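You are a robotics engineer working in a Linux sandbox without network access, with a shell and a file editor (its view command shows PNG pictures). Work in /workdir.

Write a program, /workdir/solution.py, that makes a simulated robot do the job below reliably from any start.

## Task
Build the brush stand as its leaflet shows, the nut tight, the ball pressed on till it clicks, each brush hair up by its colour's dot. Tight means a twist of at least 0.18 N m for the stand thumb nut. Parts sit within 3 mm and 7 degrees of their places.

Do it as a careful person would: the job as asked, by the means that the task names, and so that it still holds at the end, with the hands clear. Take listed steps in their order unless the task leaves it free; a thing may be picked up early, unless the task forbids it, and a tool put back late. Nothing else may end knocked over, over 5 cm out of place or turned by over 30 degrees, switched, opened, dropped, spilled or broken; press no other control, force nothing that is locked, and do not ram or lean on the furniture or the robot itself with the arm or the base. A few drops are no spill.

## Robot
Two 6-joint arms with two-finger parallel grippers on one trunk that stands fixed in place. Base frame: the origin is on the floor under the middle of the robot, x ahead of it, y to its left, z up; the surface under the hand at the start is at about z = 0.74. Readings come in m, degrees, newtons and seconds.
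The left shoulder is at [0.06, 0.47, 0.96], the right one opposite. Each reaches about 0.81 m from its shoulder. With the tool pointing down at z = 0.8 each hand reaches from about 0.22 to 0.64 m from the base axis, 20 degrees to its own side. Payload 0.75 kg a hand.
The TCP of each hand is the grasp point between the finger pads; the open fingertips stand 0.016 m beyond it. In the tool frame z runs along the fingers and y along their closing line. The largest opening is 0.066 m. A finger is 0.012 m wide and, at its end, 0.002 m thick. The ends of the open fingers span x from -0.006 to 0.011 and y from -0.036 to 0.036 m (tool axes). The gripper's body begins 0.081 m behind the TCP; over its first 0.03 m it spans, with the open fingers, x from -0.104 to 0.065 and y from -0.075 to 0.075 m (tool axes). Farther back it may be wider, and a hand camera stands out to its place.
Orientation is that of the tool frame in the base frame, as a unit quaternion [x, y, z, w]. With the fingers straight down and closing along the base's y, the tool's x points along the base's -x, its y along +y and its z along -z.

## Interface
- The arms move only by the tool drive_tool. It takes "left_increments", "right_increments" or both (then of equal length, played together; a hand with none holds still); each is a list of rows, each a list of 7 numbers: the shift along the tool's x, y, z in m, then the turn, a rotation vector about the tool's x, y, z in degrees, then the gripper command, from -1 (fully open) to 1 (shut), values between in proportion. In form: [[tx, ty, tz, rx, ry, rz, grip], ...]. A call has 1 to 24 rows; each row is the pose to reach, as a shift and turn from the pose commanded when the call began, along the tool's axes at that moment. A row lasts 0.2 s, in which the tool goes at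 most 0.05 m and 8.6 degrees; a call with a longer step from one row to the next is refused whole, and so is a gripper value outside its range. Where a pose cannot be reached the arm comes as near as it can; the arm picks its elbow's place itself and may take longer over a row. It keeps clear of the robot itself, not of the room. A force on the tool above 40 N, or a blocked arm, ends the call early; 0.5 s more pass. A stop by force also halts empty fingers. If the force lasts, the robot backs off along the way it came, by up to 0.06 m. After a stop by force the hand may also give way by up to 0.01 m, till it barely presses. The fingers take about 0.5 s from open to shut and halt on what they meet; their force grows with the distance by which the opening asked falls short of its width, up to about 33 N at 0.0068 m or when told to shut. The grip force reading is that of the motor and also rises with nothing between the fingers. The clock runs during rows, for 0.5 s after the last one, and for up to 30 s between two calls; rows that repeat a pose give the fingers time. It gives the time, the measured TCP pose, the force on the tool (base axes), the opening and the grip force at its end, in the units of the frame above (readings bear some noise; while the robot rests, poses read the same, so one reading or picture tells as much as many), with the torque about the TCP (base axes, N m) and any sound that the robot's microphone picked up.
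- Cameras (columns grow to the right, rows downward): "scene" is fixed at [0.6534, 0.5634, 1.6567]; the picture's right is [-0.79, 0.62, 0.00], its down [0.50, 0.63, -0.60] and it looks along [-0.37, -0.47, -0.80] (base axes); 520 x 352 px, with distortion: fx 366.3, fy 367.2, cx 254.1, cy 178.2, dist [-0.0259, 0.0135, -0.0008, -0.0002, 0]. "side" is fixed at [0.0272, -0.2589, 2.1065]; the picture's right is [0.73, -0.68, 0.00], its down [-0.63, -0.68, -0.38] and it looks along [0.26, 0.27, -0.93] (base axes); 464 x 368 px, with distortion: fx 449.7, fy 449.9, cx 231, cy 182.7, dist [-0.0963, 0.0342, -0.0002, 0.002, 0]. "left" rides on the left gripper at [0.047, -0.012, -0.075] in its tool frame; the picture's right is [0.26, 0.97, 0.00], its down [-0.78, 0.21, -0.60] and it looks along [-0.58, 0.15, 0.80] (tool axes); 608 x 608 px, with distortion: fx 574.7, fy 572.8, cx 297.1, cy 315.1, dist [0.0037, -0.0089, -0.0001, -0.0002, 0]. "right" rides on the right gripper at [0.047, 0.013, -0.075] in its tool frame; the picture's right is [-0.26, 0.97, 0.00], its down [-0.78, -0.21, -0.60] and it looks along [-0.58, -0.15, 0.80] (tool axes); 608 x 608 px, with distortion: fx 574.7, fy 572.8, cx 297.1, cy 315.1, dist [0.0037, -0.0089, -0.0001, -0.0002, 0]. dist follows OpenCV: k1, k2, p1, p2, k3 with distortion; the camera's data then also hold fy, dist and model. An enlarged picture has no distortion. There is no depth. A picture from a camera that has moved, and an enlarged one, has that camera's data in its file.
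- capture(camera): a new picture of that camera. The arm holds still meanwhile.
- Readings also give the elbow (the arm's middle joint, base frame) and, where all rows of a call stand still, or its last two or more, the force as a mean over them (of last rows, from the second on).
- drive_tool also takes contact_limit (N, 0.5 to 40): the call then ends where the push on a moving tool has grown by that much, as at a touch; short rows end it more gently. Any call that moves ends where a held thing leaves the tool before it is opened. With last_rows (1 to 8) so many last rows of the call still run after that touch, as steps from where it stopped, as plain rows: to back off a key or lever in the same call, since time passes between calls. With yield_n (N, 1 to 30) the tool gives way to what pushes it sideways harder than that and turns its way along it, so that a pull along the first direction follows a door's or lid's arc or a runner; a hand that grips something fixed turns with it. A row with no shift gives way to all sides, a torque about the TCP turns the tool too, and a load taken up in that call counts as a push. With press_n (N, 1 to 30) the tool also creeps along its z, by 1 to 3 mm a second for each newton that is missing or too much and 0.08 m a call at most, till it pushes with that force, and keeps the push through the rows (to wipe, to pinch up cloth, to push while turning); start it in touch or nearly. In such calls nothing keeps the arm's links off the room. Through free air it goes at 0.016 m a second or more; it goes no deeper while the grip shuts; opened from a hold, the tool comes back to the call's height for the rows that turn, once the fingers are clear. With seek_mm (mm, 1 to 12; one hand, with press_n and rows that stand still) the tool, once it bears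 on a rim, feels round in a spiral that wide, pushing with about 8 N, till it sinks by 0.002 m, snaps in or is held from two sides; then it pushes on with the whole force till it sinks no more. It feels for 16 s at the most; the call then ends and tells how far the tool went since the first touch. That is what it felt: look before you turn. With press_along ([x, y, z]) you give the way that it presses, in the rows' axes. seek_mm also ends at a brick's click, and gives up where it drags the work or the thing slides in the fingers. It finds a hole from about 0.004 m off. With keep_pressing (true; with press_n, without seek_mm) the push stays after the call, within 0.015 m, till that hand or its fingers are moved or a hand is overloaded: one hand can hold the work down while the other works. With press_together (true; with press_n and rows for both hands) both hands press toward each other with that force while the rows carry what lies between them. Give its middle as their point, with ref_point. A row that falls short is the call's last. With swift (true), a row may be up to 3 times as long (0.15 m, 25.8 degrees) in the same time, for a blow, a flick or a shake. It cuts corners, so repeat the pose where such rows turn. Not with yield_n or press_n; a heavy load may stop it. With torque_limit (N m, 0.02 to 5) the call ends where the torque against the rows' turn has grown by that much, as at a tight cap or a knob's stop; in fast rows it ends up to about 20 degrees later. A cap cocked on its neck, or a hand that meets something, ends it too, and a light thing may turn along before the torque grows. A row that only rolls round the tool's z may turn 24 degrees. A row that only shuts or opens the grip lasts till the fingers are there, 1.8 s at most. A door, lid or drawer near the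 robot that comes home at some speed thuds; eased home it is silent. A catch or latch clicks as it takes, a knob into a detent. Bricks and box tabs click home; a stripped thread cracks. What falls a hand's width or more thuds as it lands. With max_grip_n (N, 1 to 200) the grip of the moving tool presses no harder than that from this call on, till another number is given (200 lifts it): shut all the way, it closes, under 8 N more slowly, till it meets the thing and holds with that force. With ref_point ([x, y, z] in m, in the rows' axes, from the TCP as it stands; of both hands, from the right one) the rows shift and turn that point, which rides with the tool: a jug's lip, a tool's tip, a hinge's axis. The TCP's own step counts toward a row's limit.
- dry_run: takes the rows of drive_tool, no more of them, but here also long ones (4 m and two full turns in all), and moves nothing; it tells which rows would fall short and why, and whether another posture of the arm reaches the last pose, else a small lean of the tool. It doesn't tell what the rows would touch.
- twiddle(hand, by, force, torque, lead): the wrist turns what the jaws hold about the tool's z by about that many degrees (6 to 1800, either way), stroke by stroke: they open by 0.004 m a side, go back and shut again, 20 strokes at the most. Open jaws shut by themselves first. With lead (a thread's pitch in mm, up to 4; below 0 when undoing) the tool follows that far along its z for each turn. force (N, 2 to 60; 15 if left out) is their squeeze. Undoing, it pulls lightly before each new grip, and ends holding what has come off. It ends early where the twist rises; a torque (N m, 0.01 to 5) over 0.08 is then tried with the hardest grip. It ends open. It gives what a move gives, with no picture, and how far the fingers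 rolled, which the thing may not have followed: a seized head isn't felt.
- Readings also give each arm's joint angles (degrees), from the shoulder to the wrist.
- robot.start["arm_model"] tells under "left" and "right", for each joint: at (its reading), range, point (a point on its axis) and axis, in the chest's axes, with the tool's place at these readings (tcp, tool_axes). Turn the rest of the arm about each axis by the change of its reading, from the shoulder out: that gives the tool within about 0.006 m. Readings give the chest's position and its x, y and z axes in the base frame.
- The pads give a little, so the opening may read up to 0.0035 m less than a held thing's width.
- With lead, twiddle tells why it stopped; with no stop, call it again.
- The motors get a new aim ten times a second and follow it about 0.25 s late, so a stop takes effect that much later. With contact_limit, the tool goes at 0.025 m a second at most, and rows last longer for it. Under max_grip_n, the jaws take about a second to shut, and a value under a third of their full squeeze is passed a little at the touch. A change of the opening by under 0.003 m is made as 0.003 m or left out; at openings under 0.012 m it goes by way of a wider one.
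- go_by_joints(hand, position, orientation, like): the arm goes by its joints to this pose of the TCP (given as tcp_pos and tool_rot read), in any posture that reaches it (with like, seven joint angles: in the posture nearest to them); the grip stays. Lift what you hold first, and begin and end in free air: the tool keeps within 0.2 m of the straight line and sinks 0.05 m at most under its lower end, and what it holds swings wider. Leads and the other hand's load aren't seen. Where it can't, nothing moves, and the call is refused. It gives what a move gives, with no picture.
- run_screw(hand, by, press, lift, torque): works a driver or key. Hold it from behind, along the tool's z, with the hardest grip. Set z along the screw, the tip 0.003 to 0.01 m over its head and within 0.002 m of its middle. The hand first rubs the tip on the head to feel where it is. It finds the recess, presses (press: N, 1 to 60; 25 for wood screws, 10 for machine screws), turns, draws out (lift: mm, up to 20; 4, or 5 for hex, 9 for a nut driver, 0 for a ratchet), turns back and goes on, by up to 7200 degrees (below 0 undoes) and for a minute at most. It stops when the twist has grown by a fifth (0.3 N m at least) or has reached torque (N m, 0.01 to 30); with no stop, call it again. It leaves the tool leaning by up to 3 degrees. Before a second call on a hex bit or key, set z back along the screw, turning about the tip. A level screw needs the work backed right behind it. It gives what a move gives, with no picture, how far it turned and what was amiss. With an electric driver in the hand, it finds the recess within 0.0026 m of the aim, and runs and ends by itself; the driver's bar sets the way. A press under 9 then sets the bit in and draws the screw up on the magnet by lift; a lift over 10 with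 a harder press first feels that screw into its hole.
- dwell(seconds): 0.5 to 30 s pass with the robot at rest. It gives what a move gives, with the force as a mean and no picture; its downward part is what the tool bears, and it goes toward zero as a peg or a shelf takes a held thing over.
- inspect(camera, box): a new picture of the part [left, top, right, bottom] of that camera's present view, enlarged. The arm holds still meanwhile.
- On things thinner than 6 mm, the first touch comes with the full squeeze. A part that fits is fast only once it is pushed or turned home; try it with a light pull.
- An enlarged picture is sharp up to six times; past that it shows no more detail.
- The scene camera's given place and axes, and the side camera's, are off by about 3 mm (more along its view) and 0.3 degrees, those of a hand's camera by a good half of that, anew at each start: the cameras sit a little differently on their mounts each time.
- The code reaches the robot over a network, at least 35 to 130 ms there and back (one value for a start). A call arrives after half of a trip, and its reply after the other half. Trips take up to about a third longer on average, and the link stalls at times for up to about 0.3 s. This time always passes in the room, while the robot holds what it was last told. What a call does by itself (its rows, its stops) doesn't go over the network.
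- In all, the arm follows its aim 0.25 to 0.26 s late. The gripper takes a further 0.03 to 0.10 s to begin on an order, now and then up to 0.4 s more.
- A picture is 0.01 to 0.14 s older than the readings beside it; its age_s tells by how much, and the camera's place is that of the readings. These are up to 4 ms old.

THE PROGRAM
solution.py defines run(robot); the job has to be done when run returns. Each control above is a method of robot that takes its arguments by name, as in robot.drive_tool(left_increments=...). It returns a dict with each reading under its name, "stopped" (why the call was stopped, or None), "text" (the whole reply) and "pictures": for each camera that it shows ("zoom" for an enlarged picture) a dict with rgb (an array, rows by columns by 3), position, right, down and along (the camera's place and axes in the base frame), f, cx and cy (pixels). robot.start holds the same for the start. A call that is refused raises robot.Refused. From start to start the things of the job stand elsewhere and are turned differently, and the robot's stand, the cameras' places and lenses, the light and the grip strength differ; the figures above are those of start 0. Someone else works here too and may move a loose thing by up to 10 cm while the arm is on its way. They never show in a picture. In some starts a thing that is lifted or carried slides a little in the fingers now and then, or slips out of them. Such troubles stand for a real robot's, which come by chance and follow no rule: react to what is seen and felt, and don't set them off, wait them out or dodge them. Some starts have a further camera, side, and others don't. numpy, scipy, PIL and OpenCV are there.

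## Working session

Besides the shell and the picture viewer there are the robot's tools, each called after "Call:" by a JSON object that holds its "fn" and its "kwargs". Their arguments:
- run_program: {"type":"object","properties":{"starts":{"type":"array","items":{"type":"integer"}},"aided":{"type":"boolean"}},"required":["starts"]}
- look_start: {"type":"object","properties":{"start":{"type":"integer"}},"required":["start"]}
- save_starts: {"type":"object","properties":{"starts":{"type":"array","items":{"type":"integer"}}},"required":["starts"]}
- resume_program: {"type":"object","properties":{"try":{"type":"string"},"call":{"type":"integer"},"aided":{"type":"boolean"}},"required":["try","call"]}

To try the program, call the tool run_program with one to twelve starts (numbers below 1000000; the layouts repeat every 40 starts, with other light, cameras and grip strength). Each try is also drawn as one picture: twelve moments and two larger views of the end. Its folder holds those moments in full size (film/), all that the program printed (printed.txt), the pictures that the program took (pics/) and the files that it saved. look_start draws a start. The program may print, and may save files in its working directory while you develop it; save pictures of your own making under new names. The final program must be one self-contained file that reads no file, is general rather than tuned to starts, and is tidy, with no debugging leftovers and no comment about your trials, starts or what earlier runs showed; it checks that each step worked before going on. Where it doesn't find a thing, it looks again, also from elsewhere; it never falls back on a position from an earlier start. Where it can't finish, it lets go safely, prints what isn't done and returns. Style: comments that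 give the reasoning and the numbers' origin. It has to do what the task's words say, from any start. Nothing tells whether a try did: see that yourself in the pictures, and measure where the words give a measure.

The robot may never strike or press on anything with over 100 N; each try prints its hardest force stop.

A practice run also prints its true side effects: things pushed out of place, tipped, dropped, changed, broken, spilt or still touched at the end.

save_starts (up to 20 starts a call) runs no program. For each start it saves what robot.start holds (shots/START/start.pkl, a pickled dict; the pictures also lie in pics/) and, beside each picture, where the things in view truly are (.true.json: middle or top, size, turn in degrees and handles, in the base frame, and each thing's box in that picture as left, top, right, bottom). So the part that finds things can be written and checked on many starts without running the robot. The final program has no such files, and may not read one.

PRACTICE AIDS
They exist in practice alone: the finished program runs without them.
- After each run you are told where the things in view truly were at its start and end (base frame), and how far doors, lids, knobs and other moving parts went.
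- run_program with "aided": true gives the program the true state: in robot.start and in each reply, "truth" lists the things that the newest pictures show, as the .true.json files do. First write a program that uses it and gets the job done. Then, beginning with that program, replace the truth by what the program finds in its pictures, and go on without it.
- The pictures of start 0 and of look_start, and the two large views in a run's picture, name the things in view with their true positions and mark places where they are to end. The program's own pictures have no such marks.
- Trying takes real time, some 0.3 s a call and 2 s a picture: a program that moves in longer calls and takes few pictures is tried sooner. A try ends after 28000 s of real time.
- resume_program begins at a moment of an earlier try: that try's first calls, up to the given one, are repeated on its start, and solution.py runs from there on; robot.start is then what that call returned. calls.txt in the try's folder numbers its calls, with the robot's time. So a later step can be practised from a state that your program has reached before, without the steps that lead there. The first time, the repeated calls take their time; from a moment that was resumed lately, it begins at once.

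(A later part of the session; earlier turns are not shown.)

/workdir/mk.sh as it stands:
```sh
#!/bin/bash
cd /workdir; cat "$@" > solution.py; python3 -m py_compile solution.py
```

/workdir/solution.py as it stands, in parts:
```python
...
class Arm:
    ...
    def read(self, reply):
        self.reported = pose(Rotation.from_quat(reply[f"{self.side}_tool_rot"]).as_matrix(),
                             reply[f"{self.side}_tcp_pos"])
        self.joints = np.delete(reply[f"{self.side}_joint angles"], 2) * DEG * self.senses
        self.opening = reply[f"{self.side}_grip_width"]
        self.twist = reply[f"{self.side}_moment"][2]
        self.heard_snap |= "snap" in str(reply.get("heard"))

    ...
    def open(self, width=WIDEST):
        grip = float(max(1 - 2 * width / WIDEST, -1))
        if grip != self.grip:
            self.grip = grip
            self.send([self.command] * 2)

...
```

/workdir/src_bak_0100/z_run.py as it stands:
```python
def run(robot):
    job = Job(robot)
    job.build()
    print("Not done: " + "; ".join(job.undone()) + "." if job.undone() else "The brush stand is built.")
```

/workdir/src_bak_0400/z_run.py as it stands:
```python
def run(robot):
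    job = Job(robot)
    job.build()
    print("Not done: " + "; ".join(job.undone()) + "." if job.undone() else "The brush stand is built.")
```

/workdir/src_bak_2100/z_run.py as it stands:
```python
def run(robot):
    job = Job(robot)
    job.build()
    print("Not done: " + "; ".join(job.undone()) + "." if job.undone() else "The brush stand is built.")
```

```bash
cd /workdir && cp -r src src_bak_1040 && ./mk.sh src/*.py && wc solution.py && sed -n 1,80p solution.py && grep -n "import \|print(\|open(\|truth\|DEBUG\|note(" solution.py | head -60
```

```text
  2663  17242 135372 solution.py
import collections
import contextlib
import functools
import itertools
import math

import cv2
import numpy as np
from scipy.linalg import block_diag
from scipy.ndimage import gaussian_filter
from scipy.optimize import least_squares
from scipy.spatial.distance import cdist
from scipy.spatial.transform import Rotation

MM = 0.001
DEG = math.pi / 180
X, Y, Z = np.eye(3)


# ---------------------------------------------------------------------------
# Poses (4 x 4 matrices; metres and radians throughout)
# ---------------------------------------------------------------------------

def first(items):
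    return items[0]


def norm(vector):
    return float(np.linalg.norm(vector))


def unit(vectors):
    return vectors / np.maximum(np.linalg.norm(vectors, axis=-1, keepdims=True), 1e-12)


def wrap(angle, period=2 * math.pi):
    return (angle + period / 2) % period - period / 2


def heading(vector):
    return math.atan2(vector[1], vector[0])


def level(azimuth):
    return np.array([math.cos(azimuth), math.sin(azimuth), 0.0])


def between(a, b):
    return math.atan2(norm(np.cross(a, b)), float(np.dot(a, b)))


def turn(vector):
    return cv2.Rodrigues(np.array(vector, float))[0]


def turn_vector(rotation):
    return Rotation.from_matrix(rotation[:3, :3]).as_rotvec()


def swing(a, b):
    """The smallest rotation that takes direction a to direction b."""
    axis = np.cross(a, b)
    if norm(axis) < 1e-9:
        axis = np.cross(a, X if abs(a[0]) < 0.9 else Y)
    return turn(unit(axis) * between(a, b))


def pose(rotation=None, position=(0, 0, 0)):
    result = np.eye(4)
    if rotation is not None:
        result[:3, :3] = rotation
    result[:3, 3] = position
    return result


def inverse(frame):
    return pose(frame[:3, :3].T, -frame[:3, :3].T @ frame[:3, 3])


def apply(frame, points):
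1:import collections
2:import contextlib
3:import functools
4:import itertools
5:import math
7:import cv2
8:import numpy as np
9:from scipy.linalg import block_diag
10:from scipy.ndimage import gaussian_filter
11:from scipy.optimize import least_squares
12:from scipy.spatial.distance import cdist
13:from scipy.spatial.transform import Rotation
980:    def open(self, width=WIDEST):
1838:        arm.open()
1845:        arm.open()
2256:        arm.open(stance.opening + 10 * MM)
2263:        arm.open(stance.opening)
2292:        arm.other.open()
2374:        arm.open(opening)
2476:        arm.open(self.nut.width + 10 * MM)
2661:        print(f"Not done: {'; '.join(job.undone())}. The last trouble: {job.trouble}.")
2663:        print("The brush stand is built.")
```

```bash
cd /workdir && cat src/z_run.py; python3 -m pyflakes solution.py 2>&1 | head
```

```text
def run(robot):
    job = Job(robot)
    job.build()
    if job.undone():
        print(f"Not done: {'; '.join(job.undone())}. The last trouble: {job.trouble}.")
    else:
        print("The brush stand is built.")
python3.13: No module named pyflakes
```

```bash
cd /workdir && cat src/j_job.py
```

```text
# ---------------------------------------------------------------------------
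# The job
# ---------------------------------------------------------------------------

class Job(Bench):
    def __init__(self, robot):
        super().__init__(robot)
        self.tight = self.clicked = False
        # A picture in which next to nothing is found can leave a fit without a solution.
        self.mishaps = (Trouble, robot.Refused, ValueError, cv2.error)
        self.taken_from = self.trouble = None

    # -- planning a move

    def free_poses(self, part, rotation):
        """A few poses of a part, so turned, with 3 cm of room round it on the board; those handiest for both arms first."""
        spots, frame = apply(self.board, grid(BOARD_SIDES, 15 * MM).reshape(-1, 3)), resting(part.shape, rotation, 0 * Z)
        points = spots[:, None] + apply(frame, part.shape.skin[::5])
        room = (np.divide(BOARD_SIDES, 2) - abs(apply(inverse(self.board), points)[..., :2])).min(2) + 15 * MM
        for thing in self.others(part):
            if not isinstance(thing.shape, Slab):
                room = np.minimum(room, thing.shape.distance(apply(inverse(thing.frame), points)))
        chosen = []
        for spot in sorted(spots[room.min(1) > 30 * MM],
                           key=lambda spot: sum((norm(spot - arm.shoulder) - 0.45) ** 2 for arm in self.arms)):
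            if len(chosen) < 6 and all(norm(spot - other) > 0.08 for other in chosen):
                chosen.append(spot)
        return [shifted(frame, spot) for spot in chosen]

    def halts(self, part, lean):
        """Poses with this lean in which a part can be put down for a while."""
        if part.slender and not lean:
            holes = [self.place_of(brush)[:3, 3] for brush in self.brushes if self.guide.fitted and brush is not part]
            return [pose(position=hole + part.drop * Z) for hole in self.empty((*holes, *rack_holes(self.board)), part)]
        # Left leaning sideways or towards the robot, it is easy to take again from its top end.
        return [frame for azimuth in ((90, 180, 270) if lean else (0,))
                for frame in self.free_poses(part, about_z(azimuth * DEG) @ about_y(lean))]

    def move_home(self, part, frames):
        """The two stances of a move from one of these poses to the part's place; None if no grip suits both."""
        seat = shifted(self.place_of(part), part.drop * Z)
        for shallow in (False, True):
            grips = [Grip(slant, part.floor, shallow) for slant in part.slants]
            if move := best_move(stances(self.arms, part, frames, grips), stances(self.arms, part, [seat], grips)):
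                return move
        return None

    def move_to_halt(self, part, frames, leans, suits):
        """The same for a move to a halt that suits. For that any slant will do, and other places along the part."""
        offsets = (0, -33, 32, -63) if part.slender else (0,) if part is self.ball else (0, -3, 3)
        # Of a nut that lies on its head, the fingertips reach only the upper part.
        floor = part.floor - 5 * MM * (part is self.nut and frames[0][2, 2] < -0.5)
        # Fingers that run along a brush can't back away from it.
        slants, unsuited = [slant for slant in range(-170, 180, 10) if 20 <= abs(slant) <= 160 or not part.slender], []
        for offset, shallow in [(0, False)] + [(offset, True) for offset in offsets]:
            grips = [Grip(slant, floor + offset * MM, shallow) for slant in slants]
            starts = [start for start in stances(self.arms, part, frames, grips) if start.crowding < math.inf]
            for lean in leans if starts else ():
                ends = stances(self.arms, part, self.halts(part, lean), sorted({start.grip for start in starts}))
                while move := best_move(starts, [end for end in ends if end.frame.tobytes() not in unsuited]):
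                    if suits(move[1].frame):
                        return move
                    unsuited.append(move[1].frame.tobytes())
        return None

    def plan(self, part):
        """A part's next move, on a way to its place with as few halts as can be; None if there is none."""
        def by_one_halt(frames):
            return self.move_to_halt(part, frames, part.rests if part.slender else [0], lambda frame: self.move_home(part, [frame]))

        if not self.move_home(part, [shifted(self.place_of(part), part.drop * Z)]):
            return None
        frames = part.either_way()
        # The lean of a nut or ball is known well enough only when it stands on its flat.
        direct = part not in (self.nut, self.ball) or part.axis[2] > 0.94
        move = direct and self.move_home(part, frames) or by_one_halt(frames)
        if move or part.slender:
            return move
        return (self.move_to_halt(part, frames, part.rests[1:], lambda frame: by_one_halt([frame]))
                or self.any_move(part, lambda frame: True))

    def any_move(self, part, suits):
        """A move to a halt that suits, however the part then lies. Failing that, a mere start: the halt is left open."""
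        move = self.move_to_halt(part, part.either_way(), part.rests, suits)
        if not (move or part.slender or part.keyed) and (start := last_resort(self.arms, part)):
            return [start]
        return move

    @contextlib.contextmanager
    def supposing(self, frames):
        """For planning: as if these parts were in these poses."""
        real = {part: part.frame for part in frames}
        try:
            for part in frames:
                part.frame = frames[part]
            yield
        finally:
            for part in real:
                part.frame = real[part]

    def blockers(self, part):
        """A move that a part would have without some of the others, and those others."""
        def without(others):
            with self.supposing({other: shifted(other.frame, -Z) for other in others}):
                return self.plan(part)

        blockers = [other for other in self.others(part) if other in self.parts and (other.slender or not other.fitted)]
        move = without(blockers)
        for other in sorted(blockers, key=lambda other: (not other.slender, -norm(other.middle - part.middle))) if move else ():
            rest = [thing for thing in blockers if thing is not other]
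            if better := (without(rest) if any(stance.needs(other, other.frame) for stance in move) else move):
                move, blockers = better, rest
        if not (move and blockers):
            for arm in self.arms:
                arm.unlucky.clear()
            raise Trouble(f"no grip reaches the {part.name}")
        return move, blockers

    def stance_at(self, part, slants, swing_by=0.0, shallow=False):
        """The best stance at a fitted part from which the hand can also turn so far either way about the post."""
        def free(stance, angle):
            path = stance.arm.arc(stance.joints, self.foot.middle, angle)
            return (len(path) >= abs(angle) / (6 * DEG) and strain([stance.joints, *path]) < 3
                    and all(gap(stance.arm.balls(joints, stance.opening), strangers) > 10 * MM for joints in path))

        strangers = [thing for thing in self.others(part) if not thing.close]
        for stance in sorted(stances(self.arms, part, [part.frame], [Grip(slant, part.floor, shallow) for slant in slants]),
                             key=lambda stance: stance.strain + 0.03 * abs(stance.grip.slant - slants[0])):
            if stance.crowding < math.inf and free(stance, swing_by) and free(stance, -swing_by):
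                return stance
        raise Trouble(f"no grip reaches the {part.name}")

    # -- picking and placing

    def approach(self, stance):
        """Put the open fingers round a part, looking twice on the way in."""
        arm, part = stance.arm, stance.part
        part.frame, part.doubtful = stance.frame, True
        arm.other.park()
        arm.open(stance.opening + 10 * MM)
        arm.travel(stance.behind)
        views = [arm.look()]
        self.measure(part, views, 8 * MM)
        moved = difference(part.frame @ stance.hold, stance.frame @ stance.hold)
        if norm(moved[:3]) > 6 * MM or norm(moved[3:]) > 10 * DEG:
            raise Trouble(f"the {part.name} has been moved")
        arm.open(stance.opening)
        arm.slide(behind(part.frame @ stance.hold, 14 * MM), 7 * MM)
        views.append(arm.look())
        self.measure(part, views, 2 * MM)
        arm.move_to(part.frame @ stance.hold)

    def pick(self, start):
        arm, part = start.arm, start.part
        self.approach(start)
        if start.grip.shallow:
            arm.follow([arm.aim], push=2.5)
        arm.shut()
        if not arm.holds(part):
            raise Trouble(f"the fingers missed the {part.name}")
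        arm.load, self.taken_from = part, start.frame
        arm.in_hand = between_pads(inverse(arm.tool) @ part.frame, part is self.ball and start.grip.roll != 0)
        part.taken = True
        arm.move_by(start.lift * Z, 7 * MM)

    def post_watcher(self, end, tip):
        """Have the other arm look on from the side, for a hand's own camera can't see a brush's tip."""
        def wish(direction):
            # The edges of a brush that shows within 15 mm of it, even from behind, could be taken for its own.
            asides = abs(offsets @ unit(np.cross(direction, Z))) / (15 * MM)
            return 3 * (1 - abs(direction @ side)) + 2 * abs(direction[2] + 0.45) + np.maximum(1 - asides, 0).sum()

        arm, side = end.arm, (end.frame @ end.hold)[:3, 1]
        offsets = np.reshape([brush.middle - tip for brush in self.others(end.part) if brush.slender], (-1, 3))
        room = [arm.bulk(joints) for joints in (end.above, end.joints, end.behind)]
        arm.other.open()
        arm.other.travel(vantage(arm.other, tip + np.outer((5, 30, 60), MM * Z), self.obstacles() + room[:1], wish, room))

    def views_of(self, arm, part, point):
        """A picture by the working hand and, of a brush, one by the arm that looks on."""
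        return [arm.look()] + ([arm.other.look_closely(point + 30 * MM * Z, 80 * MM)] if part.slender else [])

    def hover(self, end, goal, lift):
        """Bring the load over its goal by eye; that goal as it was seen is returned."""
        arm, part = end.arm, end.part
        # The rod's chamfer takes in a bore from 1.4 mm off, and the holes a brush's tip from 2 to 3 mm.
        tolerance = 1.3 * MM if part.slender else 0.9 * MM if self.at_stand(goal) else 4 * MM
        for _ in range(4):
            part.frame = arm.tool @ arm.in_hand
            views = self.views_of(arm, part, goal[:3, 3] + lift)
            self.watch(arm, views)
            # To make up for more than this, the hand would leave the room that was planned for it.
            if between(arm.in_hand[:3, 2], end.hold[2, :3]) > 14 * DEG:
                raise Trouble(f"the {part.name} has swivelled in the fingers")
            seen = self.as_seen(part, goal, views[-1])
            miss = difference(shifted(seen, lift), part.frame)
            if norm(miss[:2]) < 1.2 * tolerance and abs(miss[2]) < 3 * MM and norm(miss[3:]) < 2.5 * DEG:
                break
            arm.home_in(shifted(seen, lift), tolerance)
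        return seen

    def lower(self, arm, height):
        """Lower the load to a height. False if it sticks on the way.

        The arm gives by about 1 mm a newton, so its lag behind the aim tells of a touch far better than the force does.
        """
        free, wiggles = difference(arm.tool, arm.aimed)[2], 0
        for _ in range(50):
            left = (arm.tool @ arm.in_hand)[2, 3] - height
            lag = difference(arm.tool, arm.aimed)[2] - free
            if left < 1.2 * MM and lag > 1.5 * MM or left < -1 * MM:
                return True
            wiggles = wiggles + 1 if lag > 3 * MM else 0
            if wiggles > 6:
                break
            if wiggles:
                arm.wiggle(min(wiggles, 3) * 0.8 * MM)
            else:
                arm.move_by(-min(8 * MM, left + 3 * MM - lag) * Z, 4 * MM, rest=0)
        return False

    def place(self, end, azimuth):
        """Carry the load, held from this azimuth, to its end stance, lower it there, let go and look at it."""
        arm, part = end.arm, end.part
        # The part may be turned about its axis to suit the grip at this end.
        goal = end.frame @ pose(about_z((end.azimuth - azimuth) * DEG))
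        lift = headroom(part, goal, self.obstacles()) * Z
        arm.travel(end.above)
        if part.slender:
            self.post_watcher(end, goal[:3, 3] + lift)
        # Along its line of sight the onlooker can't judge the tip, so that is where to search.
        search = 2 * MM * part.slender * level(heading(goal[:3, 3] - arm.other.tool[:3, 3]))
        for sense in (0, -1, 1):
            height = self.hover(end, goal, lift + sense * search)[2, 3]
            # On open ground, a load that sticks is as good as down.
            if self.lower(arm, height) or norm(lift) < 4 * MM:
                break
            if in_rack(part, arm.tool @ arm.in_hand):
                # It stands on the step in the hole, where it will keel over a little.
                self.let_go(arm, end.opening)
                self.locate(part)
                return
            arm.move_by(lift + (height + 8 * MM - (arm.aimed @ arm.in_hand)[2, 3]) * Z)
        else:
            raise Trouble(f"the {part.name} sticks on its way down")
        self.let_go(arm, end.opening)
        self.measure(part, views := self.views_of(arm, part, goal[:3, 3] + lift + 30 * MM * Z), 4 * MM)
        if part.keyed:
            # Held in the hand, a dish or disc hides the stand.
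            self.as_seen(part, goal, views[-1])

    def let_go(self, arm, opening):
        if part := arm.load:
            part.frame = arm.tool @ arm.in_hand
            if not arm.holds(part):
                part.frame = resting(part.shape, part.frame[:3, :3], ground(part.middle, self.obstacles()))
        arm.load = None
        arm.open(opening)
        arm.slide(behind(arm.aimed, BACK_OFF), 8 * MM)

    def in_place(self, part):
        seat = self.place_of(part)
        miss = part.middle - apply(seat, part.shape.middle)
        lean = min(between(frame[:3, 2], Z) for frame in part.either_way())
        return norm(miss[:2]) < (6 if part.slender else 3) * MM and -3 * MM < miss[2] < part.drop + 2.5 * MM and lean < 7 * DEG

    def carry(self, start, end=None):
        with wary_of(start):
            self.pick(start)
        if end:
            with wary_of(end):
                self.place(end, start.azimuth)
        else:
            self.put_down(start.arm)

    def put_down(self, arm):
        """Put a load down as it now sits in the hand, back where it was or at any halt."""
        part = arm.load
        arm.other.park()
        azimuth, grip = grip_of(arm.in_hand)
        choices = [self.halts(part, lean) for lean in (*part.rests, between((arm.tool @ arm.in_hand)[:3, 2], Z))]
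        # A small part is better off upright in the open than as it lay.
        choices.insert(0 if part.slender or part.keyed else len(choices), [self.taken_from])
        for frames in choices:
            for end in sorted(stances([arm], part, frames, [grip]), key=lambda end: end.strain):
                if end.crowding < math.inf:
                    with wary_of(end):
                        self.place(end, azimuth)
                    return
        raise Trouble(f"there is no place for the {part.name}")

    def set_aside(self, part, wanted):
        """Put a part where it is out of the way of the wanted move. If brushes hem it in, they have to go first."""
        def move_off(thing):
            return self.any_move(thing, lambda frame: not any(stance.needs(thing, frame) for stance in wanted)
                                 and (thing is part or apart(frame) > 0.12))

        def apart(frame):
            return norm((frame - part.frame)[:2, 3])

        if part.doubtful:
            self.locate(part)
        neighbours = [brush for brush in self.others(part) if brush.slender and apart(brush.frame) < 0.12]
        while any(stance.needs(part, part.frame) for stance in wanted):
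            choice = [part, *sorted(neighbours, key=lambda brush: apart(brush.frame))]
            if not (move := next(filter(None, map(move_off, choice)), None)):
                raise Trouble(f"the {part.name} is in the way")
            move[0].part.fitted = False
            self.carry(*move)
            if move[0].part is part:
                return
            neighbours.remove(move[0].part)

    def bring_forward(self, part):
        """Move a part out from behind the post, if the stand will bar the way to it by the time of its turn."""
        def handy(frame):
            with self.supposing({other: self.place_of(other) for other in self.stack[:self.stack.index(part)]} | {part: frame}):
                return len(self.plan(part) or ()) == 2

        if part.frame is not None and not handy(part.frame):
            self.locate(part)
            if not handy(part.frame) and (move := self.any_move(part, handy)):
                self.foot_doubtful = True
                self.carry(*move)

    def fit(self, part, make_way=True):
        """Bring a part to its place, by way of halts if need be. If it may not make way for itself, it may have to wait."""
        if self.foot_doubtful:
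            self.locate_stand()
        part.fitted = False
        for _ in range(6):
            if part.doubtful or part.frame is None:
                self.locate(part)
            if not self.in_place(part):
                if move := self.plan(part):
                    self.carry(*move)
                elif not make_way:
                    return
                else:
                    move, blockers = self.blockers(part)
                    if not any([self.persist(self.set_aside, other, move, tries=2) for other in blockers]):
                        break
            if self.in_place(part):
                part.fitted, part.doubtful = True, False
                if not part.slender:
                    self.centre(part)
                return
        raise Trouble(f"the {part.name} does not get to its place")

    # -- the nut and the ball

    def stroke(self, arm, angle, pieces=1):
        """Grip, turn about the post, open and turn back. The greatest twist read on the way is returned."""
        back, twists = [arm.aim], []
        arm.shut()
        for _ in range(pieces):
            back += (path := arm.arc(arm.aim, self.foot.middle, angle / pieces))
            arm.follow(path, rest=0)
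            twists.append(arm.twist)
        arm.open(self.nut.width + 10 * MM)
        arm.follow(back[-2::-1])
        return max(twists)

    def follow_nut(self, arm, grip, doubt=(1e-5, 1e-5, 2 * MM)):
        """See where the strokes have dragged the stand and how high the nut is on it, and go to this grip on the nut."""
        view = arm.look()
        fit = self.fit_disc(self.guide, [view], 3 * MM)
        if fit.support < 0.35:
            raise Trouble("the stand has moved")
        self.move_stand(shifted(self.foot.frame, (fit.frame - self.guide.frame)[:3, 3]))
        self.guide.frame = fit.frame
        self.centre(self.guide)
        self.measure(self.nut, [view], 2 * MM, doubt)
        arm.slide(shifted(grip, self.nut.frame[:3, 3]))

    def run_down(self, arm):
        """Turn the nut in long strokes to within a millimetre of the washer; its 5.6 turns take 24 of them."""
        arm.follow(arm.arc(arm.aim, self.foot.middle, 42 * DEG))
        grip = shifted(arm.aimed, -self.nut.frame[:3, 3] - 0.5 * MM * Z)
        # The first picture fixes where the rod is as seen from here, so that the others give the nut's height.
        self.follow_nut(arm, grip, (2 * MM, 2 * MM, 1e-5))
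        for _ in range(36):
            height = (self.nut.frame - self.place_of(self.nut))[2, 3]
            if height < 1 * MM or self.stroke(arm, -84 * DEG) > TIGHT and height < 2 * MM:
                return
            self.follow_nut(arm, grip)
        raise Trouble("the nut does not run down its thread")

    def tighten(self):
        """Screw the nut down. The arms can't point straight down at the post, so the hand swings round it.

        The full grip slips on the nut at 0.2 to 0.3 N m, which makes it a torque wrench. The twist
        is read at rest, when it has already eased by a fifth, so a reading of TIGHT is on the safe side.
        """
        self.nut.doubtful = True
        self.fit(self.nut)
        stance = self.stance_at(self.nut, self.nut.slants, 42 * DEG)
        arm, firm = stance.arm, 0
        self.approach(stance)
        self.run_down(arm)
        # A long slip would walk the fingers off the nut, so the last strokes are short.
        # The swing to where they begin shows what the joints' friction alone reads as.
        arm.follow(arm.arc(arm.aim, self.foot.middle, -24 * DEG))
        friction, grip = max(arm.twist, 0), shifted(arm.aimed, -self.nut.frame[:3, 3])
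        for _ in range(36):
            self.follow_nut(arm, grip)
            firm += self.stroke(arm, -36 * DEG, 3) - friction >= TIGHT
            if firm == 5:
                break
        self.tight = firm > 1
        self.let_go(arm, stance.opening)
        self.nut.frame = self.place_of(self.nut)
        self.foot_doubtful = True
        if not self.tight:
            raise Trouble("the nut does not read as tight")

    def true_up(self):
        """Tightening drags the discs round as far as their play goes; turn the holes back over the dots."""
        def seen_skew():
            self.locate_stand()
            return wrap(heading(self.guide.frame[:, 0]) - heading(self.foot.frame[:, 0]), 45 * DEG)

        # The clamped discs creep after the fingers by 1.3 degrees a stroke, or more with a strong grip; the nut stays.
        skew, creep = seen_skew(), 1.3 * DEG
        for _ in range(4):
            if abs(skew) < 1.5 * DEG:
                return
            # Only nearly level fingers fit between the disc and the nut's rim.
            stance = self.stance_at(self.guide, (75, 72), 12 * DEG, shallow=True)
            self.approach(stance)
            for _ in range(strokes := max(1, round(abs(skew) / creep))):
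                self.stroke(stance.arm, -math.copysign(9 * DEG, skew))
            self.let_go(stance.arm, stance.opening)
            self.centre(self.guide)
            before, skew = skew, seen_skew()
            creep = max(abs(skew - before) / strokes, 1.3 * DEG)

    def press_ball(self):
        """Press with the shut fingertips on the ball's top, for between the pads it slips at 10 N."""
        stance = self.stance_at(self.ball, self.ball.slants[1:])
        arm = stance.arm
        top = apply(self.place_of(self.ball), (self.ball.shape.height + self.ball.drop) * Z)
        touch = pose((stance.frame @ stance.hold)[:3, :3], top) @ pose(position=(-FINGER_MIDDLE - 5 * MM, 0, -FINGER_TIP))
        arm.other.park()
        arm.travel(stance.above)
        arm.slide(shifted(touch, 12 * MM * Z))
        arm.shut()
        arm.slide(shifted(touch, 6 * MM * Z))
        arm.move_to(touch)
        # Push fits take up to 25 N, the joints' friction some more, and the robot stops at 40 N.
        for push in range(7, 36, 4):
            if not any(arm.heard_snap for arm in self.arms):
                arm.follow([arm.aim], push=push)
        self.clicked = any(arm.heard_snap for arm in self.arms)
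        arm.move_by(12 * MM * Z)
        self.let_go(arm, stance.opening)
        self.measure(self.ball, [arm.look()], 2 * MM)
        self.centre(self.ball)
        if not self.clicked:
            raise Trouble("the ball does not click")

    def review(self):
        """Look the stand over; a brush that doesn't show where it was left is looked for."""
        self.locate_stand()
        views = self.views_round([apply(self.foot.frame, ROD_TOP * Z)], 0.1, [])
        for brush in self.brushes:
            if brush.fitted and likeness(brush, brush.frame, views, self.others(brush)) < 0.3:
                brush.fitted, brush.doubtful = False, True
                self.locate(brush)
                brush.fitted = self.in_place(brush)

    # -- keeping going

    def lift_clear(self, arm):
        arm.move_by(headroom(arm.load, arm.tool @ arm.in_hand, self.obstacles()) * Z)

    def set_down_below(self, arm):
        lowest = apply(arm.tool @ arm.in_hand, arm.load.shape.skin)[:, 2].min()
        arm.move_by((TABLE - lowest) * Z, contact_limit=6)

    def recover(self):
        """Put back what a hand holds, and get the hands clear."""
        for arm in self.arms:
            arm.read(self.robot.dwell(seconds=1.0))
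            if self.board is not None and gap(arm.balls(arm.joints, carried=arm.carried), self.stand()) < 25 * MM:
                self.foot_doubtful = True
            for way_out in (self.lift_clear, self.put_down) * 3 + (self.set_down_below,):
                if arm.load and arm.holds(arm.load):
                    with contextlib.suppress(*self.mishaps):
                        way_out(arm)
            with contextlib.suppress(*self.mishaps):
                if arm.load or gap(arm.balls(arm.joints), self.obstacles()) < 15 * MM:
                    self.let_go(arm, arm.load.width + 8 * MM if arm.load else arm.opening + 8 * MM * (arm.grip == 1))

    def persist(self, step, *arguments, tries=6):
        """Do a step; after a trouble, look again and begin it anew. False if it never works."""
        for attempt in range(tries):
            try:
                if attempt == 2 and self.board is not None:
                    # Something else may have been moved into the way.
                    self.take_stock()
                step(*arguments)
                return True
            except self.mishaps as trouble:
                self.trouble = trouble
                self.recover()
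        return False

    def fit_brushes(self):
        # The racks are on the right, so the holes far from that arm are filled while the near ones are still empty.
        shoulder = self.arms[1].shoulder
        for make_way in (False, True, True, True):
            loose, waiting = [brush for brush in self.brushes if not brush.fitted], []
            for due in sorted(loose, key=lambda brush: -norm(self.place_of(brush)[:3, 3] - shoulder)):
                # Each brush leaves room and a free hole behind, so those that had to wait get another turn.
                waiting = [brush for brush in (due, *waiting) if self.persist(self.fit, brush, make_way, tries=3) and not brush.fitted]
            if loose:
                self.persist(self.review, tries=2)

    def build(self):
        if not self.persist(self.survey, tries=3):
            return
        for part in self.stack[3:]:
            self.persist(self.bring_forward, part, tries=2)
        if not all(self.persist(self.fit, part) for part in self.stack[:-1]):
            return
        self.persist(self.tighten, tries=4)
        self.persist(self.true_up, tries=2)
        if self.persist(self.fit, self.ball):
            self.persist(self.press_ball)
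        self.persist(self.locate_stand, tries=2)
        self.fit_brushes()
        for arm in self.arms:
            self.persist(arm.park, tries=2)

    def undone(self):
        return ([f"the {part.name} is not in its place" for part in self.parts if not part.fitted]
                + ["the nut is not tight"] * (not self.tight) + ["the ball has not clicked"] * (not self.clicked))
```

```bash
cd /workdir && grep -n -A3 "^# -----" solution.py | grep -v "^--$" | grep -v "# -----" | grep "#" | head -40; cat src/i_bench.py | sed -n 1,60p
```

```text
21-# Poses (4 x 4 matrices; metres and radians throughout)
110-# The arm's kinematics, about its shoulder (lengths and ranges: arm_model)
208-# Shapes: what a thing looks like from anywhere, and the room it takes
409-# Pictures, and fitting shapes to their edges
647-# One arm: where it truly is, and moving it there without touching anything
650-# How far the readings may be out, as standard deviations: six joint zeros, the
651-# shoulder's place (3) and lean (2), the camera's place (3) and turn (3) on the hand.
1013-# The kit. Sizes are in mm, measured in enlarged pictures from several sides.
1183-# Finding things
1571-# Choosing an arm and a grip that suit both ends of a move
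1574-# The pads pinch a part's axis 6 mm behind the fingertips.
1782-# The bench: what is where, and the looking that keeps this true
2118-# The job
# ---------------------------------------------------------------------------
# The bench: what is where, and the looking that keeps this true
# ---------------------------------------------------------------------------

class Bench:
    def __init__(self, robot):
        self.robot = robot
        self.foot = Thing("foot", foot_shape(), close=True, paint="white")
        self.foot_doubtful = False
        self.stack, self.brushes = stack_parts(), brush_parts()
        self.parts = self.stack + self.brushes
        _, _, self.sockets, _, self.guide, _, self.nut, self.ball = self.stack
        # Until the bench has been seen, all the room up to a standing brush's hair counts as taken.
        self.fixtures = [Thing("unknown", Block((1.0, 1.6, 0.2)), pose(position=(0.65, 0, TABLE + 0.105)))]
        self.board, self.margins = None, robot_margins()
        self.arms = left, right = [Arm(robot, side, self.obstacles) for side in ("left", "right")]
        left.other, right.other = right, left
        self.chance = np.random.default_rng(0)

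    def others(self, *but):
        return [thing for thing in (self.foot, *self.fixtures, *self.parts) if thing.frame is not None and thing not in but]

    def obstacles(self):
        """All that stands in the arms' way. A brush that isn't surely elsewhere may be in any empty hole of the racks."""
        things = self.others(*(arm.load for arm in self.arms)) + self.margins
        missing = [brush for brush in self.brushes if not brush.taken and (brush.frame is None or brush.doubtful and brush.axis[2] < 0.9)]
        if missing and self.board is not None:
            things += [Thing("unseen brush", missing[0].shape, pose(position=hole)) for hole in self.empty(rack_holes(self.board))]
        return things

    def empty(self, holes, *but):
        tips = [brush.frame[:2, 3] for brush in self.others(*but) if brush.slender]
        return [hole for hole in holes if all(norm(tip - hole[:2]) > 0.02 for tip in tips)]

    def stand(self):
        return [self.foot] + [part for part in self.stack if part.fitted]

    def place_of(self, part):
        """Where a part belongs. A brush follows the holes, for the discs have some play on the post."""
        seat = self.foot.frame @ part.seat
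        if not (part.slender and self.guide.fitted):
            return seat
        low, high = (min((apply(disc.frame, station(k, HOLE_RING, 3 * MM)) for k in range(8)),
                         key=lambda hole: norm(hole - seat[:3, 3])) for disc in (self.sockets, self.guide))
        return pose(None, (*(low + high)[:2] / 2, seat[2, 3]))

    def centre(self, part):
        """The post centres a part better than a picture can tell. Its turn stays as measured, and a nut's or ball's height."""
        place = self.place_of(part)[:3, 3]
        if part in (self.nut, self.ball):
            place[2] = part.frame[2, 3]
        part.frame, part.close = pose(about_z(heading(part.frame[:, 0])), place), True

    def nearer_arm(self, point):
        """The arm nearer to a point, with its fingers out of the picture and the other arm out of its way."""
        arm = min(self.arms, key=lambda arm: norm(arm.shoulder - point))
        arm.other.park()
        arm.open()
        return arm
```

```bash
cd /workdir && python3 - <<'E'
p='src/a_geometry.py'
s=open(p).read()
doc='''"""Build the brush stand from its kit.

Dish, short sleeve, socket disc, long sleeve, guide disc, washer and thumb nut go onto the foot's rod in
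that order. Then the nut is tightened, the ball is pressed on and each brush is set by the dot of its colour.

The arms' readings are out by millimetres and degrees, while the parts fit within a millimetre or two. So the
shapes of the parts are fitted to their edges in the hands' pictures, and the same fits correct the readings.
Each move is checked by eye or by touch; after any trouble the hands get clear and the step begins anew.
"""

'''
if not s.startswith('"""'):
    open(p,'w').write(doc+s)
E
./mk.sh src/*.py && head -14 solution.py && tail -12 solution.py && grep -n "dropped on purpose\|\.pkl\|imwrite" solution.py
```

```text
"""Build the brush stand from its kit.

Dish, short sleeve, socket disc, long sleeve, guide disc, washer and thumb nut go onto the foot's rod in
that order. Then the nut is tightened, the ball is pressed on and each brush is set by the dot of its colour.

The arms' readings are out by millimetres and degrees, while the parts fit within a millimetre or two. So the
shapes of the parts are fitted to their edges in the hands' pictures, and the same fits correct the readings.
Each move is checked by eye or by touch; after any trouble the hands get clear and the step begins anew.
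"""

import collections
import contextlib
import functools
import itertools
    def undone(self):
        return ([f"the {part.name} is not in its place" for part in self.parts if not part.fitted]
                + ["the nut is not tight"] * (not self.tight) + ["the ball has not clicked"] * (not self.clicked))


def run(robot):
    job = Job(robot)
    job.build()
    if job.undone():
        print(f"Not done: {'; '.join(job.undone())}. The last trouble: {job.trouble}.")
    else:
        print("The brush stand is built.")
```

Call:
{"fn": "run_program", "kwargs": {"starts": [1001,1006,1011,1016,1021,1026,1031,1036], "aided": false}}

```text
start 1001: the program ran to its end; ended at 1975 s after 1179 calls; force stops 0; side effects: none; picture: runs/055_start1001/film.png
truly, at the start (base frame, m): brush stand foot middle [0.467, -0.047, 0.825], turned -90.0 degrees; drip dish middle [0.362, 0.128, 0.76], turned -90.0 degrees; short sleeve middle [0.427, -0.163, 0.759], turned -91.0 degrees; socket disc middle [0.359, 0.29, 0.763], turned -170.0 degrees; long sleeve middle [0.593, 0.123, 0.769], turned -153.0 degrees; guide disc middle [0.533, 0.24, 0.761], turned 171.0 degrees; fibre washer middle [0.327, -0.002, 0.761], turned -90.0 degrees; red-handled brush middle [0.469, -0.274, 0.847], turned -90.0 degrees; orange-handled brush middle [0.379, -0.332, 0.847], turned -90.0 degrees; yellow-handled brush middle [0.467, -0.386, 0.847], turned -90.0 degrees; green-handled brush middle [0.379, -0.22, 0.847], turned -90.0 degrees; blue-handled brush middle [0.379, -0.384, 0.847], turned -90.0 degrees; purple-handled brush middle [0.469, -0.22, 0.847], turned -90.0 degrees; black-handled brush middle [0.379, -0.276, 0.847], turned -90.0 degrees; white-handled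 brush middle [0.467, -0.33, 0.847], turned -90.0 degrees; stand thumb nut middle [0.327, -0.067, 0.759], turned -90.0 degrees
truly, at the end (base frame, m): brush stand foot middle [0.467, -0.048, 0.825], turned -90.0 degrees; drip dish middle [0.467, -0.047, 0.774], turned 179.0 degrees; short sleeve middle [0.467, -0.048, 0.789], turned -72.0 degrees; socket disc middle [0.467, -0.048, 0.807], turned 89.0 degrees; long sleeve middle [0.467, -0.049, 0.835], turned 166.0 degrees; guide disc middle [0.467, -0.048, 0.861], turned 90.0 degrees; fibre washer middle [0.467, -0.048, 0.871], turned -75.0 degrees; red-handled brush middle [0.503, -0.064, 0.893], turned -140.0 degrees; orange-handled brush middle [0.482, -0.085, 0.893], turned -101.0 degrees; yellow-handled brush middle [0.451, -0.085, 0.893], turned -101.0 degrees; green-handled brush middle [0.428, -0.064, 0.894], turned -121.0 degrees; blue-handled brush middle [0.43, -0.033, 0.893], turned -119.0 degrees; purple-handled brush middle [0.452, -0.011, 0.893], turned -21.0 degrees; black-handled brush middle [0.482, -0.011, 0.893], turned -33.0 degrees; white-handled brush middle [0.504, -0.033, 0.893], turned -150.0 degrees; stand thumb nut middle [0.467, -0.048, 0.88], turned 177.0 degrees
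The brush stand is built.

start 1006: the program ran to its end; ended at 2146 s after 1238 calls; force stops 0; side effects: none; picture: runs/055_start1006/film.png
truly, at the start (base frame, m): brush stand foot middle [0.522, 0.105, 0.825], turned -92.0 degrees; drip dish middle [0.423, 0.284, 0.76], turned -92.0 degrees; short sleeve middle [0.52, 0.432, 0.759], turned 14.0 degrees; socket disc middle [0.421, 0.497, 0.763], turned 144.0 degrees; long sleeve middle [0.641, 0.266, 0.769], turned -103.0 degrees; guide disc middle [0.618, 0.367, 0.761], turned 164.0 degrees; fibre washer middle [0.383, 0.155, 0.761], turned -92.0 degrees; red-handled brush middle [0.517, -0.121, 0.847], turned -92.0 degrees; orange-handled brush middle [0.425, -0.177, 0.847], turned -92.0 degrees; yellow-handled brush middle [0.511, -0.234, 0.847], turned -92.0 degrees; green-handled brush middle [0.428, -0.065, 0.847], turned -92.0 degrees; blue-handled brush middle [0.423, -0.228, 0.847], turned -92.0 degrees; purple-handled brush middle [0.518, -0.068, 0.847], turned -92.0 degrees; black-handled brush middle [0.426, -0.12, 0.847], turned -92.0 degrees; white-handled brush middle [0.513, -0.177, 0.847], turned -92.0 degrees; stand thumb nut middle [0.403, 0.105, 0.759], turned -157.0 degrees
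truly, at the end (base frame, m): brush stand foot middle [0.52, 0.106, 0.825], turned -92.0 degrees; drip dish middle [0.52, 0.106, 0.774], turned -92.0 degrees; socket disc middle [0.52, 0.107, 0.807], turned -3.0 degrees; long sleeve middle [0.52, 0.107, 0.835], turned -126.0 degrees; guide disc middle [0.52, 0.106, 0.861], turned 89.0 degrees; fibre washer middle [0.52, 0.107, 0.871], turned -128.0 degrees; red-handled brush middle [0.556, 0.09, 0.894], turned 6.0 degrees; orange-handled brush middle [0.533, 0.069, 0.894], turned -40.0 degrees; yellow-handled brush middle [0.503, 0.07, 0.894], turned -133.0 degrees; green-handled brush middle [0.482, 0.093, 0.893], turned -42.0 degrees; blue-handled brush middle [0.483, 0.123, 0.893], turned -70.0 degrees; purple-handled brush middle [0.506, 0.144, 0.893], turned -34.0 degrees; black-handled brush middle [0.536, 0.143, 0.893], turned -40.0 degrees; white-handled brush middle [0.557, 0.12, 0.893], turned -29.0 degrees; stand thumb nut middle [0.52, 0.106, 0.88], turned 128.0 degrees; ball knob middle [0.52, 0.106, 0.9], turned 55.0 degrees
The brush stand is built.

start 1011: the program ran to its end; ended at 2122 s after 1282 calls; force stops 0; side effects: none; picture: runs/055_start1011/film.png
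truly, at the start (base frame, m): brush stand foot middle [0.47, 0.0, 0.825], turned -88.0 degrees; drip dish middle [0.359, 0.171, 0.76], turned -88.0 degrees; short sleeve middle [0.608, 0.167, 0.751], turned -88.0 degrees; socket disc middle [0.346, 0.324, 0.763], turned 87.0 degrees; long sleeve middle [0.37, -0.068, 0.769], turned 0.0 degrees; guide disc middle [0.483, 0.296, 0.761], turned -101.0 degrees; fibre washer middle [0.329, 0.04, 0.761], turned -88.0 degrees; red-handled brush middle [0.48, -0.229, 0.847], turned -88.0 degrees; orange-handled brush middle [0.392, -0.288, 0.847], turned -88.0 degrees; yellow-handled brush middle [0.482, -0.339, 0.847], turned -88.0 degrees; green-handled brush middle [0.388, -0.176, 0.847], turned -88.0 degrees; blue-handled brush middle [0.394, -0.34, 0.847], turned -88.0 degrees; purple-handled brush middle [0.478, -0.173, 0.847], turned -88.0 degrees; black-handled brush middle [0.39, -0.232, 0.847], turned -88.0 degrees; white-handled brush middle [0.48, -0.283, 0.847], turned -88.0 degrees; stand thumb nut middle [0.342, 0.081, 0.759], turned 86.0 degrees
truly, at the end (base frame, m): brush stand foot middle [0.468, 0.0, 0.825], turned -89.0 degrees; drip dish middle [0.468, 0.0, 0.774], turned -88.0 degrees; short sleeve middle [0.469, 0.0, 0.789], turned -14.0 degrees; socket disc middle [0.469, 0.0, 0.807], turned -90.0 degrees; long sleeve middle [0.469, 0.0, 0.835], turned 8.0 degrees; guide disc middle [0.469, 0.0, 0.861], turned -180.0 degrees; fibre washer middle [0.469, 0.0, 0.871], turned -171.0 degrees; red-handled brush middle [0.506, -0.015, 0.893], turned -149.0 degrees; orange-handled brush middle [0.485, -0.035, 0.894], turned -29.0 degrees; yellow-handled brush middle [0.454, -0.036, 0.894], turned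 -105.0 degrees; green-handled brush middle [0.432, -0.015, 0.893], turned -118.0 degrees; blue-handled brush middle [0.432, 0.015, 0.893], turned -39.0 degrees; purple-handled brush middle [0.453, 0.037, 0.893], turned -18.0 degrees; black-handled brush middle [0.484, 0.037, 0.893], turned -15.0 degrees; white-handled brush middle [0.505, 0.016, 0.893], turned 177.0 degrees; stand thumb nut middle [0.468, 0.0, 0.88], turned -20.0 degrees
The brush stand is built.

start 1016: the program ran to its end; ended at 2111 s after 1261 calls; force stops 0; side effects: none; picture: runs/055_start1016/film.png
truly, at the start (base frame, m): brush stand foot middle [0.468, 0.097, 0.825], turned -91.0 degrees; drip dish middle [0.367, 0.275, 0.76], turned -91.0 degrees; short sleeve middle [0.472, 0.375, 0.759], turned -7.0 degrees; socket disc middle [0.393, 0.479, 0.763], turned 154.0 degrees; long sleeve middle [0.282, 0.033, 0.769], turned -53.0 degrees; guide disc middle [0.575, 0.381, 0.761], turned 10.0 degrees; fibre washer middle [0.329, 0.145, 0.761], turned -91.0 degrees; red-handled brush middle [0.466, -0.13, 0.847], turned -91.0 degrees; orange-handled brush middle [0.374, -0.186, 0.847], turned -91.0 degrees; yellow-handled brush middle [0.461, -0.242, 0.847], turned -91.0 degrees; green-handled brush middle [0.377, -0.074, 0.847], turned -91.0 degrees; blue-handled brush middle [0.373, -0.237, 0.847], turned -91.0 degrees; purple-handled brush middle [0.467, -0.076, 0.847], turned -91.0 degrees; black-handled brush middle [0.375, -0.129, 0.847], turned -91.0 degrees; white-handled brush middle [0.462, -0.185, 0.847], turned -91.0 degrees; stand thumb nut middle [0.328, 0.08, 0.759], turned -91.0 degrees
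truly, at the end (base frame, m): brush stand foot middle [0.467, 0.097, 0.825], turned -91.0 degrees; drip dish middle [0.467, 0.097, 0.774], turned 179.0 degrees; short sleeve middle [0.467, 0.097, 0.789], turned -66.0 degrees; socket disc middle [0.467, 0.097, 0.807], turned -2.0 degrees; long sleeve middle [0.468, 0.098, 0.835], turned 6.0 degrees; guide disc middle [0.467, 0.097, 0.861], turned -1.0 degrees; fibre washer middle [0.468, 0.097, 0.871], turned -117.0 degrees; red-handled brush middle [0.506, 0.082, 0.894], turned -171.0 degrees; orange-handled brush middle [0.484, 0.061, 0.894], turned -11.0 degrees; yellow-handled brush middle [0.451, 0.061, 0.894], turned -162.0 degrees; green-handled brush middle [0.43, 0.083, 0.893], turned -151.0 degrees; blue-handled brush middle [0.431, 0.114, 0.893], turned -122.0 degrees; purple-handled brush middle [0.453, 0.135, 0.893], turned -43.0 degrees; black-handled brush middle [0.483, 0.134, 0.893], turned -31.0 degrees; white-handled brush middle [0.505, 0.112, 0.893], turned -138.0 degrees; stand thumb nut middle [0.467, 0.097, 0.88], turned -167.0 degrees
The brush stand is built.

start 1021: the program ran to its end; ended at 1941 s after 1185 calls; force stops 0; side effects: none; picture: runs/055_start1021/film.png
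truly, at the start (base frame, m): brush stand foot middle [0.418, 0.145, 0.825], turned -90.0 degrees; drip dish middle [0.312, 0.319, 0.76], turned -90.0 degrees; short sleeve middle [0.499, -0.054, 0.759], turned 41.0 degrees; socket disc middle [0.312, 0.509, 0.763], turned -111.0 degrees; long sleeve middle [0.199, 0.376, 0.751], turned -93.0 degrees; guide disc middle [0.473, 0.413, 0.761], turned 10.0 degrees; fibre washer middle [0.278, 0.189, 0.761], turned -90.0 degrees; red-handled brush middle [0.421, -0.083, 0.847], turned -90.0 degrees; orange-handled brush middle [0.331, -0.141, 0.847], turned -90.0 degrees; yellow-handled brush middle [0.42, -0.194, 0.847], turned -90.0 degrees; green-handled brush middle [0.331, -0.028, 0.847], turned -90.0 degrees; blue-handled brush middle [0.331, -0.192, 0.847], turned -90.0 degrees; purple-handled brush middle [0.421, -0.028, 0.847], turned -90.0 degrees; black-handled brush middle [0.331, -0.084, 0.847], turned -90.0 degrees; white-handled brush middle [0.419, -0.138, 0.847], turned -90.0 degrees; stand thumb nut middle [0.296, 0.142, 0.759], turned -178.0 degrees
truly, at the end (base frame, m): brush stand foot middle [0.416, 0.144, 0.825], turned -91.0 degrees; drip dish middle [0.417, 0.144, 0.774], turned -180.0 degrees; short sleeve middle [0.417, 0.143, 0.789], turned -10.0 degrees; socket disc middle [0.416, 0.144, 0.807], turned 179.0 degrees; long sleeve middle [0.417, 0.145, 0.835], turned -44.0 degrees; guide disc middle [0.416, 0.144, 0.861], turned -90.0 degrees; fibre washer middle [0.417, 0.145, 0.871], turned 24.0 degrees; red-handled brush middle [0.452, 0.13, 0.894], turned 11.0 degrees; orange-handled brush middle [0.431, 0.107, 0.894], turned -21.0 degrees; yellow-handled brush middle [0.4,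 0.108, 0.894], turned 30.0 degrees; green-handled brush middle [0.379, 0.129, 0.894], turned -39.0 degrees; blue-handled brush middle [0.38, 0.16, 0.893], turned -40.0 degrees; purple-handled brush middle [0.401, 0.182, 0.893], turned -41.0 degrees; black-handled brush middle [0.432, 0.181, 0.893], turned -27.0 degrees; white-handled brush middle [0.453, 0.16, 0.893], turned -159.0 degrees; stand thumb nut middle [0.416, 0.144, 0.88], turned 42.0 degrees
The brush stand is built.

start 1026: the program ran to its end; ended at 2093 s after 1255 calls; force stops 0; side effects: none; picture: runs/055_start1026/film.png
truly, at the start (base frame, m): brush stand foot middle [0.517, -0.023, 0.825], turned -92.0 degrees; drip dish middle [0.416, 0.155, 0.76], turned -92.0 degrees; short sleeve middle [0.622, -0.103, 0.759], turned 170.0 degrees; socket disc middle [0.384, 0.319, 0.763], turned 100.0 degrees; long sleeve middle [0.57, 0.08, 0.769], turned 84.0 degrees; guide disc middle [0.619, 0.203, 0.761], turned 99.0 degrees; fibre washer middle [0.378, 0.026, 0.761], turned -92.0 degrees; red-handled brush middle [0.513, -0.251, 0.847], turned -92.0 degrees; orange-handled brush middle [0.421, -0.305, 0.847], turned -92.0 degrees; yellow-handled brush middle [0.507, -0.362, 0.847], turned -92.0 degrees; green-handled brush middle [0.424, -0.193, 0.847], turned -92.0 degrees; blue-handled brush middle [0.419, -0.357, 0.847], turned -92.0 degrees; purple-handled brush middle [0.514, -0.196, 0.847], turned -92.0 degrees; black-handled brush middle [0.422, -0.249, 0.847], turned -92.0 degrees; white-handled brush middle [0.509, -0.306, 0.847], turned -92.0 degrees; stand thumb nut middle [0.395, -0.025, 0.759], turned -180.0 degrees
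truly, at the end (base frame, m): brush stand foot middle [0.516, -0.024, 0.825], turned -92.0 degrees; drip dish middle [0.516, -0.024, 0.774], turned 178.0 degrees; short sleeve middle [0.516, -0.025, 0.789], turned 176.0 degrees; socket disc middle [0.516, -0.024, 0.807], turned -4.0 degrees; long sleeve middle [0.516, -0.024, 0.835], turned 61.0 degrees; guide disc middle [0.516, -0.024, 0.861], turned 87.0 degrees; fibre washer middle [0.516, -0.024, 0.871], turned -80.0 degrees; red-handled brush middle [0.552, -0.041, 0.893], turned -40.0 degrees; orange-handled brush middle [0.529, -0.06, 0.894], turned -41.0 degrees; yellow-handled brush middle [0.499, -0.06, 0.893], turned -112.0 degrees; green-handled brush middle [0.478, -0.037, 0.893], turned -122.0 degrees; blue-handled brush middle [0.48, -0.006, 0.893], turned -130.0 degrees; purple-handled brush middle [0.503, 0.013, 0.893], turned -39.0 degrees; black-handled brush middle [0.534, 0.012, 0.893], turned -24.0 degrees; white-handled brush middle [0.554, -0.011, 0.893], turned -175.0 degrees; stand thumb nut middle [0.516, -0.024, 0.88], turned 93.0 degrees
The brush stand is built.

start 1031: the program ran to its end; ended at 2066 s after 1259 calls; force stops 0; side effects: none; picture: runs/055_start1031/film.png
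truly, at the start (base frame, m): brush stand foot middle [0.511, 0.144, 0.825], turned -91.0 degrees; drip dish middle [0.411, 0.322, 0.76], turned -91.0 degrees; short sleeve middle [0.313, 0.25, 0.752], turned -31.0 degrees; socket disc middle [0.452, 0.534, 0.763], turned -35.0 degrees; long sleeve middle [0.673, 0.068, 0.751], turned 86.0 degrees; guide disc middle [0.587, 0.377, 0.761], turned 2.0 degrees; fibre washer middle [0.373, 0.193, 0.761], turned -91.0 degrees; red-handled brush middle [0.508, -0.084, 0.847], turned -91.0 degrees; orange-handled brush middle [0.416, -0.139, 0.847], turned -91.0 degrees; yellow-handled brush middle [0.503, -0.195, 0.847], turned -91.0 degrees; green-handled brush middle [0.419, -0.026, 0.847], turned -91.0 degrees; blue-handled brush middle [0.415, -0.19, 0.847], turned -91.0 degrees; purple-handled brush middle [0.509, -0.029, 0.847], turned -91.0 degrees; black-handled brush middle [0.418, -0.082, 0.847], turned -91.0 degrees; white-handled brush middle [0.504, -0.139, 0.847], turned -91.0 degrees; stand thumb nut middle [0.39, 0.11, 0.759], turned 0.0 degrees
truly, at the end (base frame, m): brush stand foot middle [0.511, 0.144, 0.825], turned -92.0 degrees; drip dish middle [0.511, 0.144, 0.774], turned -92.0 degrees; short sleeve middle [0.512, 0.143, 0.789], turned 72.0 degrees; socket disc middle [0.512, 0.144, 0.807], turned -2.0 degrees; long sleeve middle [0.512, 0.143, 0.835], turned -100.0 degrees; guide disc middle [0.512, 0.144, 0.861], turned -2.0 degrees; fibre washer middle [0.511, 0.143, 0.871], turned -126.0 degrees; red-handled brush middle [0.548, 0.128, 0.894], turned 19.0 degrees; orange-handled brush middle [0.525, 0.107, 0.893], turned -41.0 degrees; yellow-handled brush middle [0.495, 0.107,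 0.893], turned -66.0 degrees; green-handled brush middle [0.474, 0.13, 0.893], turned -43.0 degrees; blue-handled brush middle [0.476, 0.161, 0.893], turned -103.0 degrees; purple-handled brush middle [0.498, 0.181, 0.893], turned -33.0 degrees; black-handled brush middle [0.528, 0.18, 0.893], turned -80.0 degrees; white-handled brush middle [0.55, 0.159, 0.894], turned -42.0 degrees; stand thumb nut middle [0.511, 0.144, 0.88], turned -67.0 degrees
The brush stand is built.

start 1036: the program ran to its end; ended at 2346 s after 1328 calls; force stops 0; side effects: none; picture: runs/055_start1036/film.png
truly, at the start (base frame, m): brush stand foot middle [0.472, 0.03, 0.825], turned -89.0 degrees; drip dish middle [0.341, 0.2, 0.76], turned -65.0 degrees; short sleeve middle [0.509, -0.154, 0.759], turned -97.0 degrees; socket disc middle [0.323, 0.411, 0.763], turned 97.0 degrees; long sleeve middle [0.513, 0.144, 0.769], turned 105.0 degrees; guide disc middle [0.502, 0.303, 0.761], turned 78.0 degrees; fibre washer middle [0.331, 0.071, 0.761], turned -89.0 degrees; red-handled brush middle [0.48, -0.197, 0.847], turned -89.0 degrees; orange-handled brush middle [0.391, -0.258, 0.847], turned -89.0 degrees; yellow-handled brush middle [0.48, -0.309, 0.847], turned -89.0 degrees; green-handled brush middle [0.388, -0.145, 0.847], turned -89.0 degrees; blue-handled brush middle [0.392, -0.309, 0.847], turned -89.0 degrees; purple-handled brush middle [0.478, -0.143, 0.847], turned -89.0 degrees; black-handled brush middle [0.39, -0.201, 0.847], turned -89.0 degrees; white-handled brush middle [0.479, -0.253, 0.847], turned -89.0 degrees; stand thumb nut middle [0.333, 0.006, 0.759], turned -89.0 degrees
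truly, at the end (base frame, m): brush stand foot middle [0.472, 0.03, 0.825], turned -89.0 degrees; drip dish middle [0.472, 0.03, 0.774], turned 0.0 degrees; short sleeve middle [0.472, 0.03, 0.789], turned 143.0 degrees; socket disc middle [0.472, 0.03, 0.807], turned -90.0 degrees; long sleeve middle [0.472, 0.03, 0.835], turned 94.0 degrees; guide disc middle [0.471, 0.031, 0.861], turned 1.0 degrees; fibre washer middle [0.471, 0.031, 0.871], turned -152.0 degrees; red-handled brush middle [0.508, 0.015, 0.893], turned -97.0 degrees; orange-handled brush middle [0.488, -0.007, 0.893], turned -29.0 degrees; yellow-handled brush middle [0.457, -0.006, 0.893], turned -129.0 degrees; green-handled brush middle [0.435, 0.015, 0.893], turned -127.0 degrees; blue-handled brush middle [0.434, 0.045, 0.893], turned -148.0 degrees; purple-handled brush middle [0.456, 0.067, 0.893], turned 1.0 degrees; black-handled brush middle [0.486, 0.068, 0.893], turned -25.0 degrees; white-handled brush middle [0.508, 0.047, 0.893], turned -159.0 degrees; stand thumb nut middle [0.472, 0.03, 0.88], turned -165.0 degrees
The brush stand is built.
```

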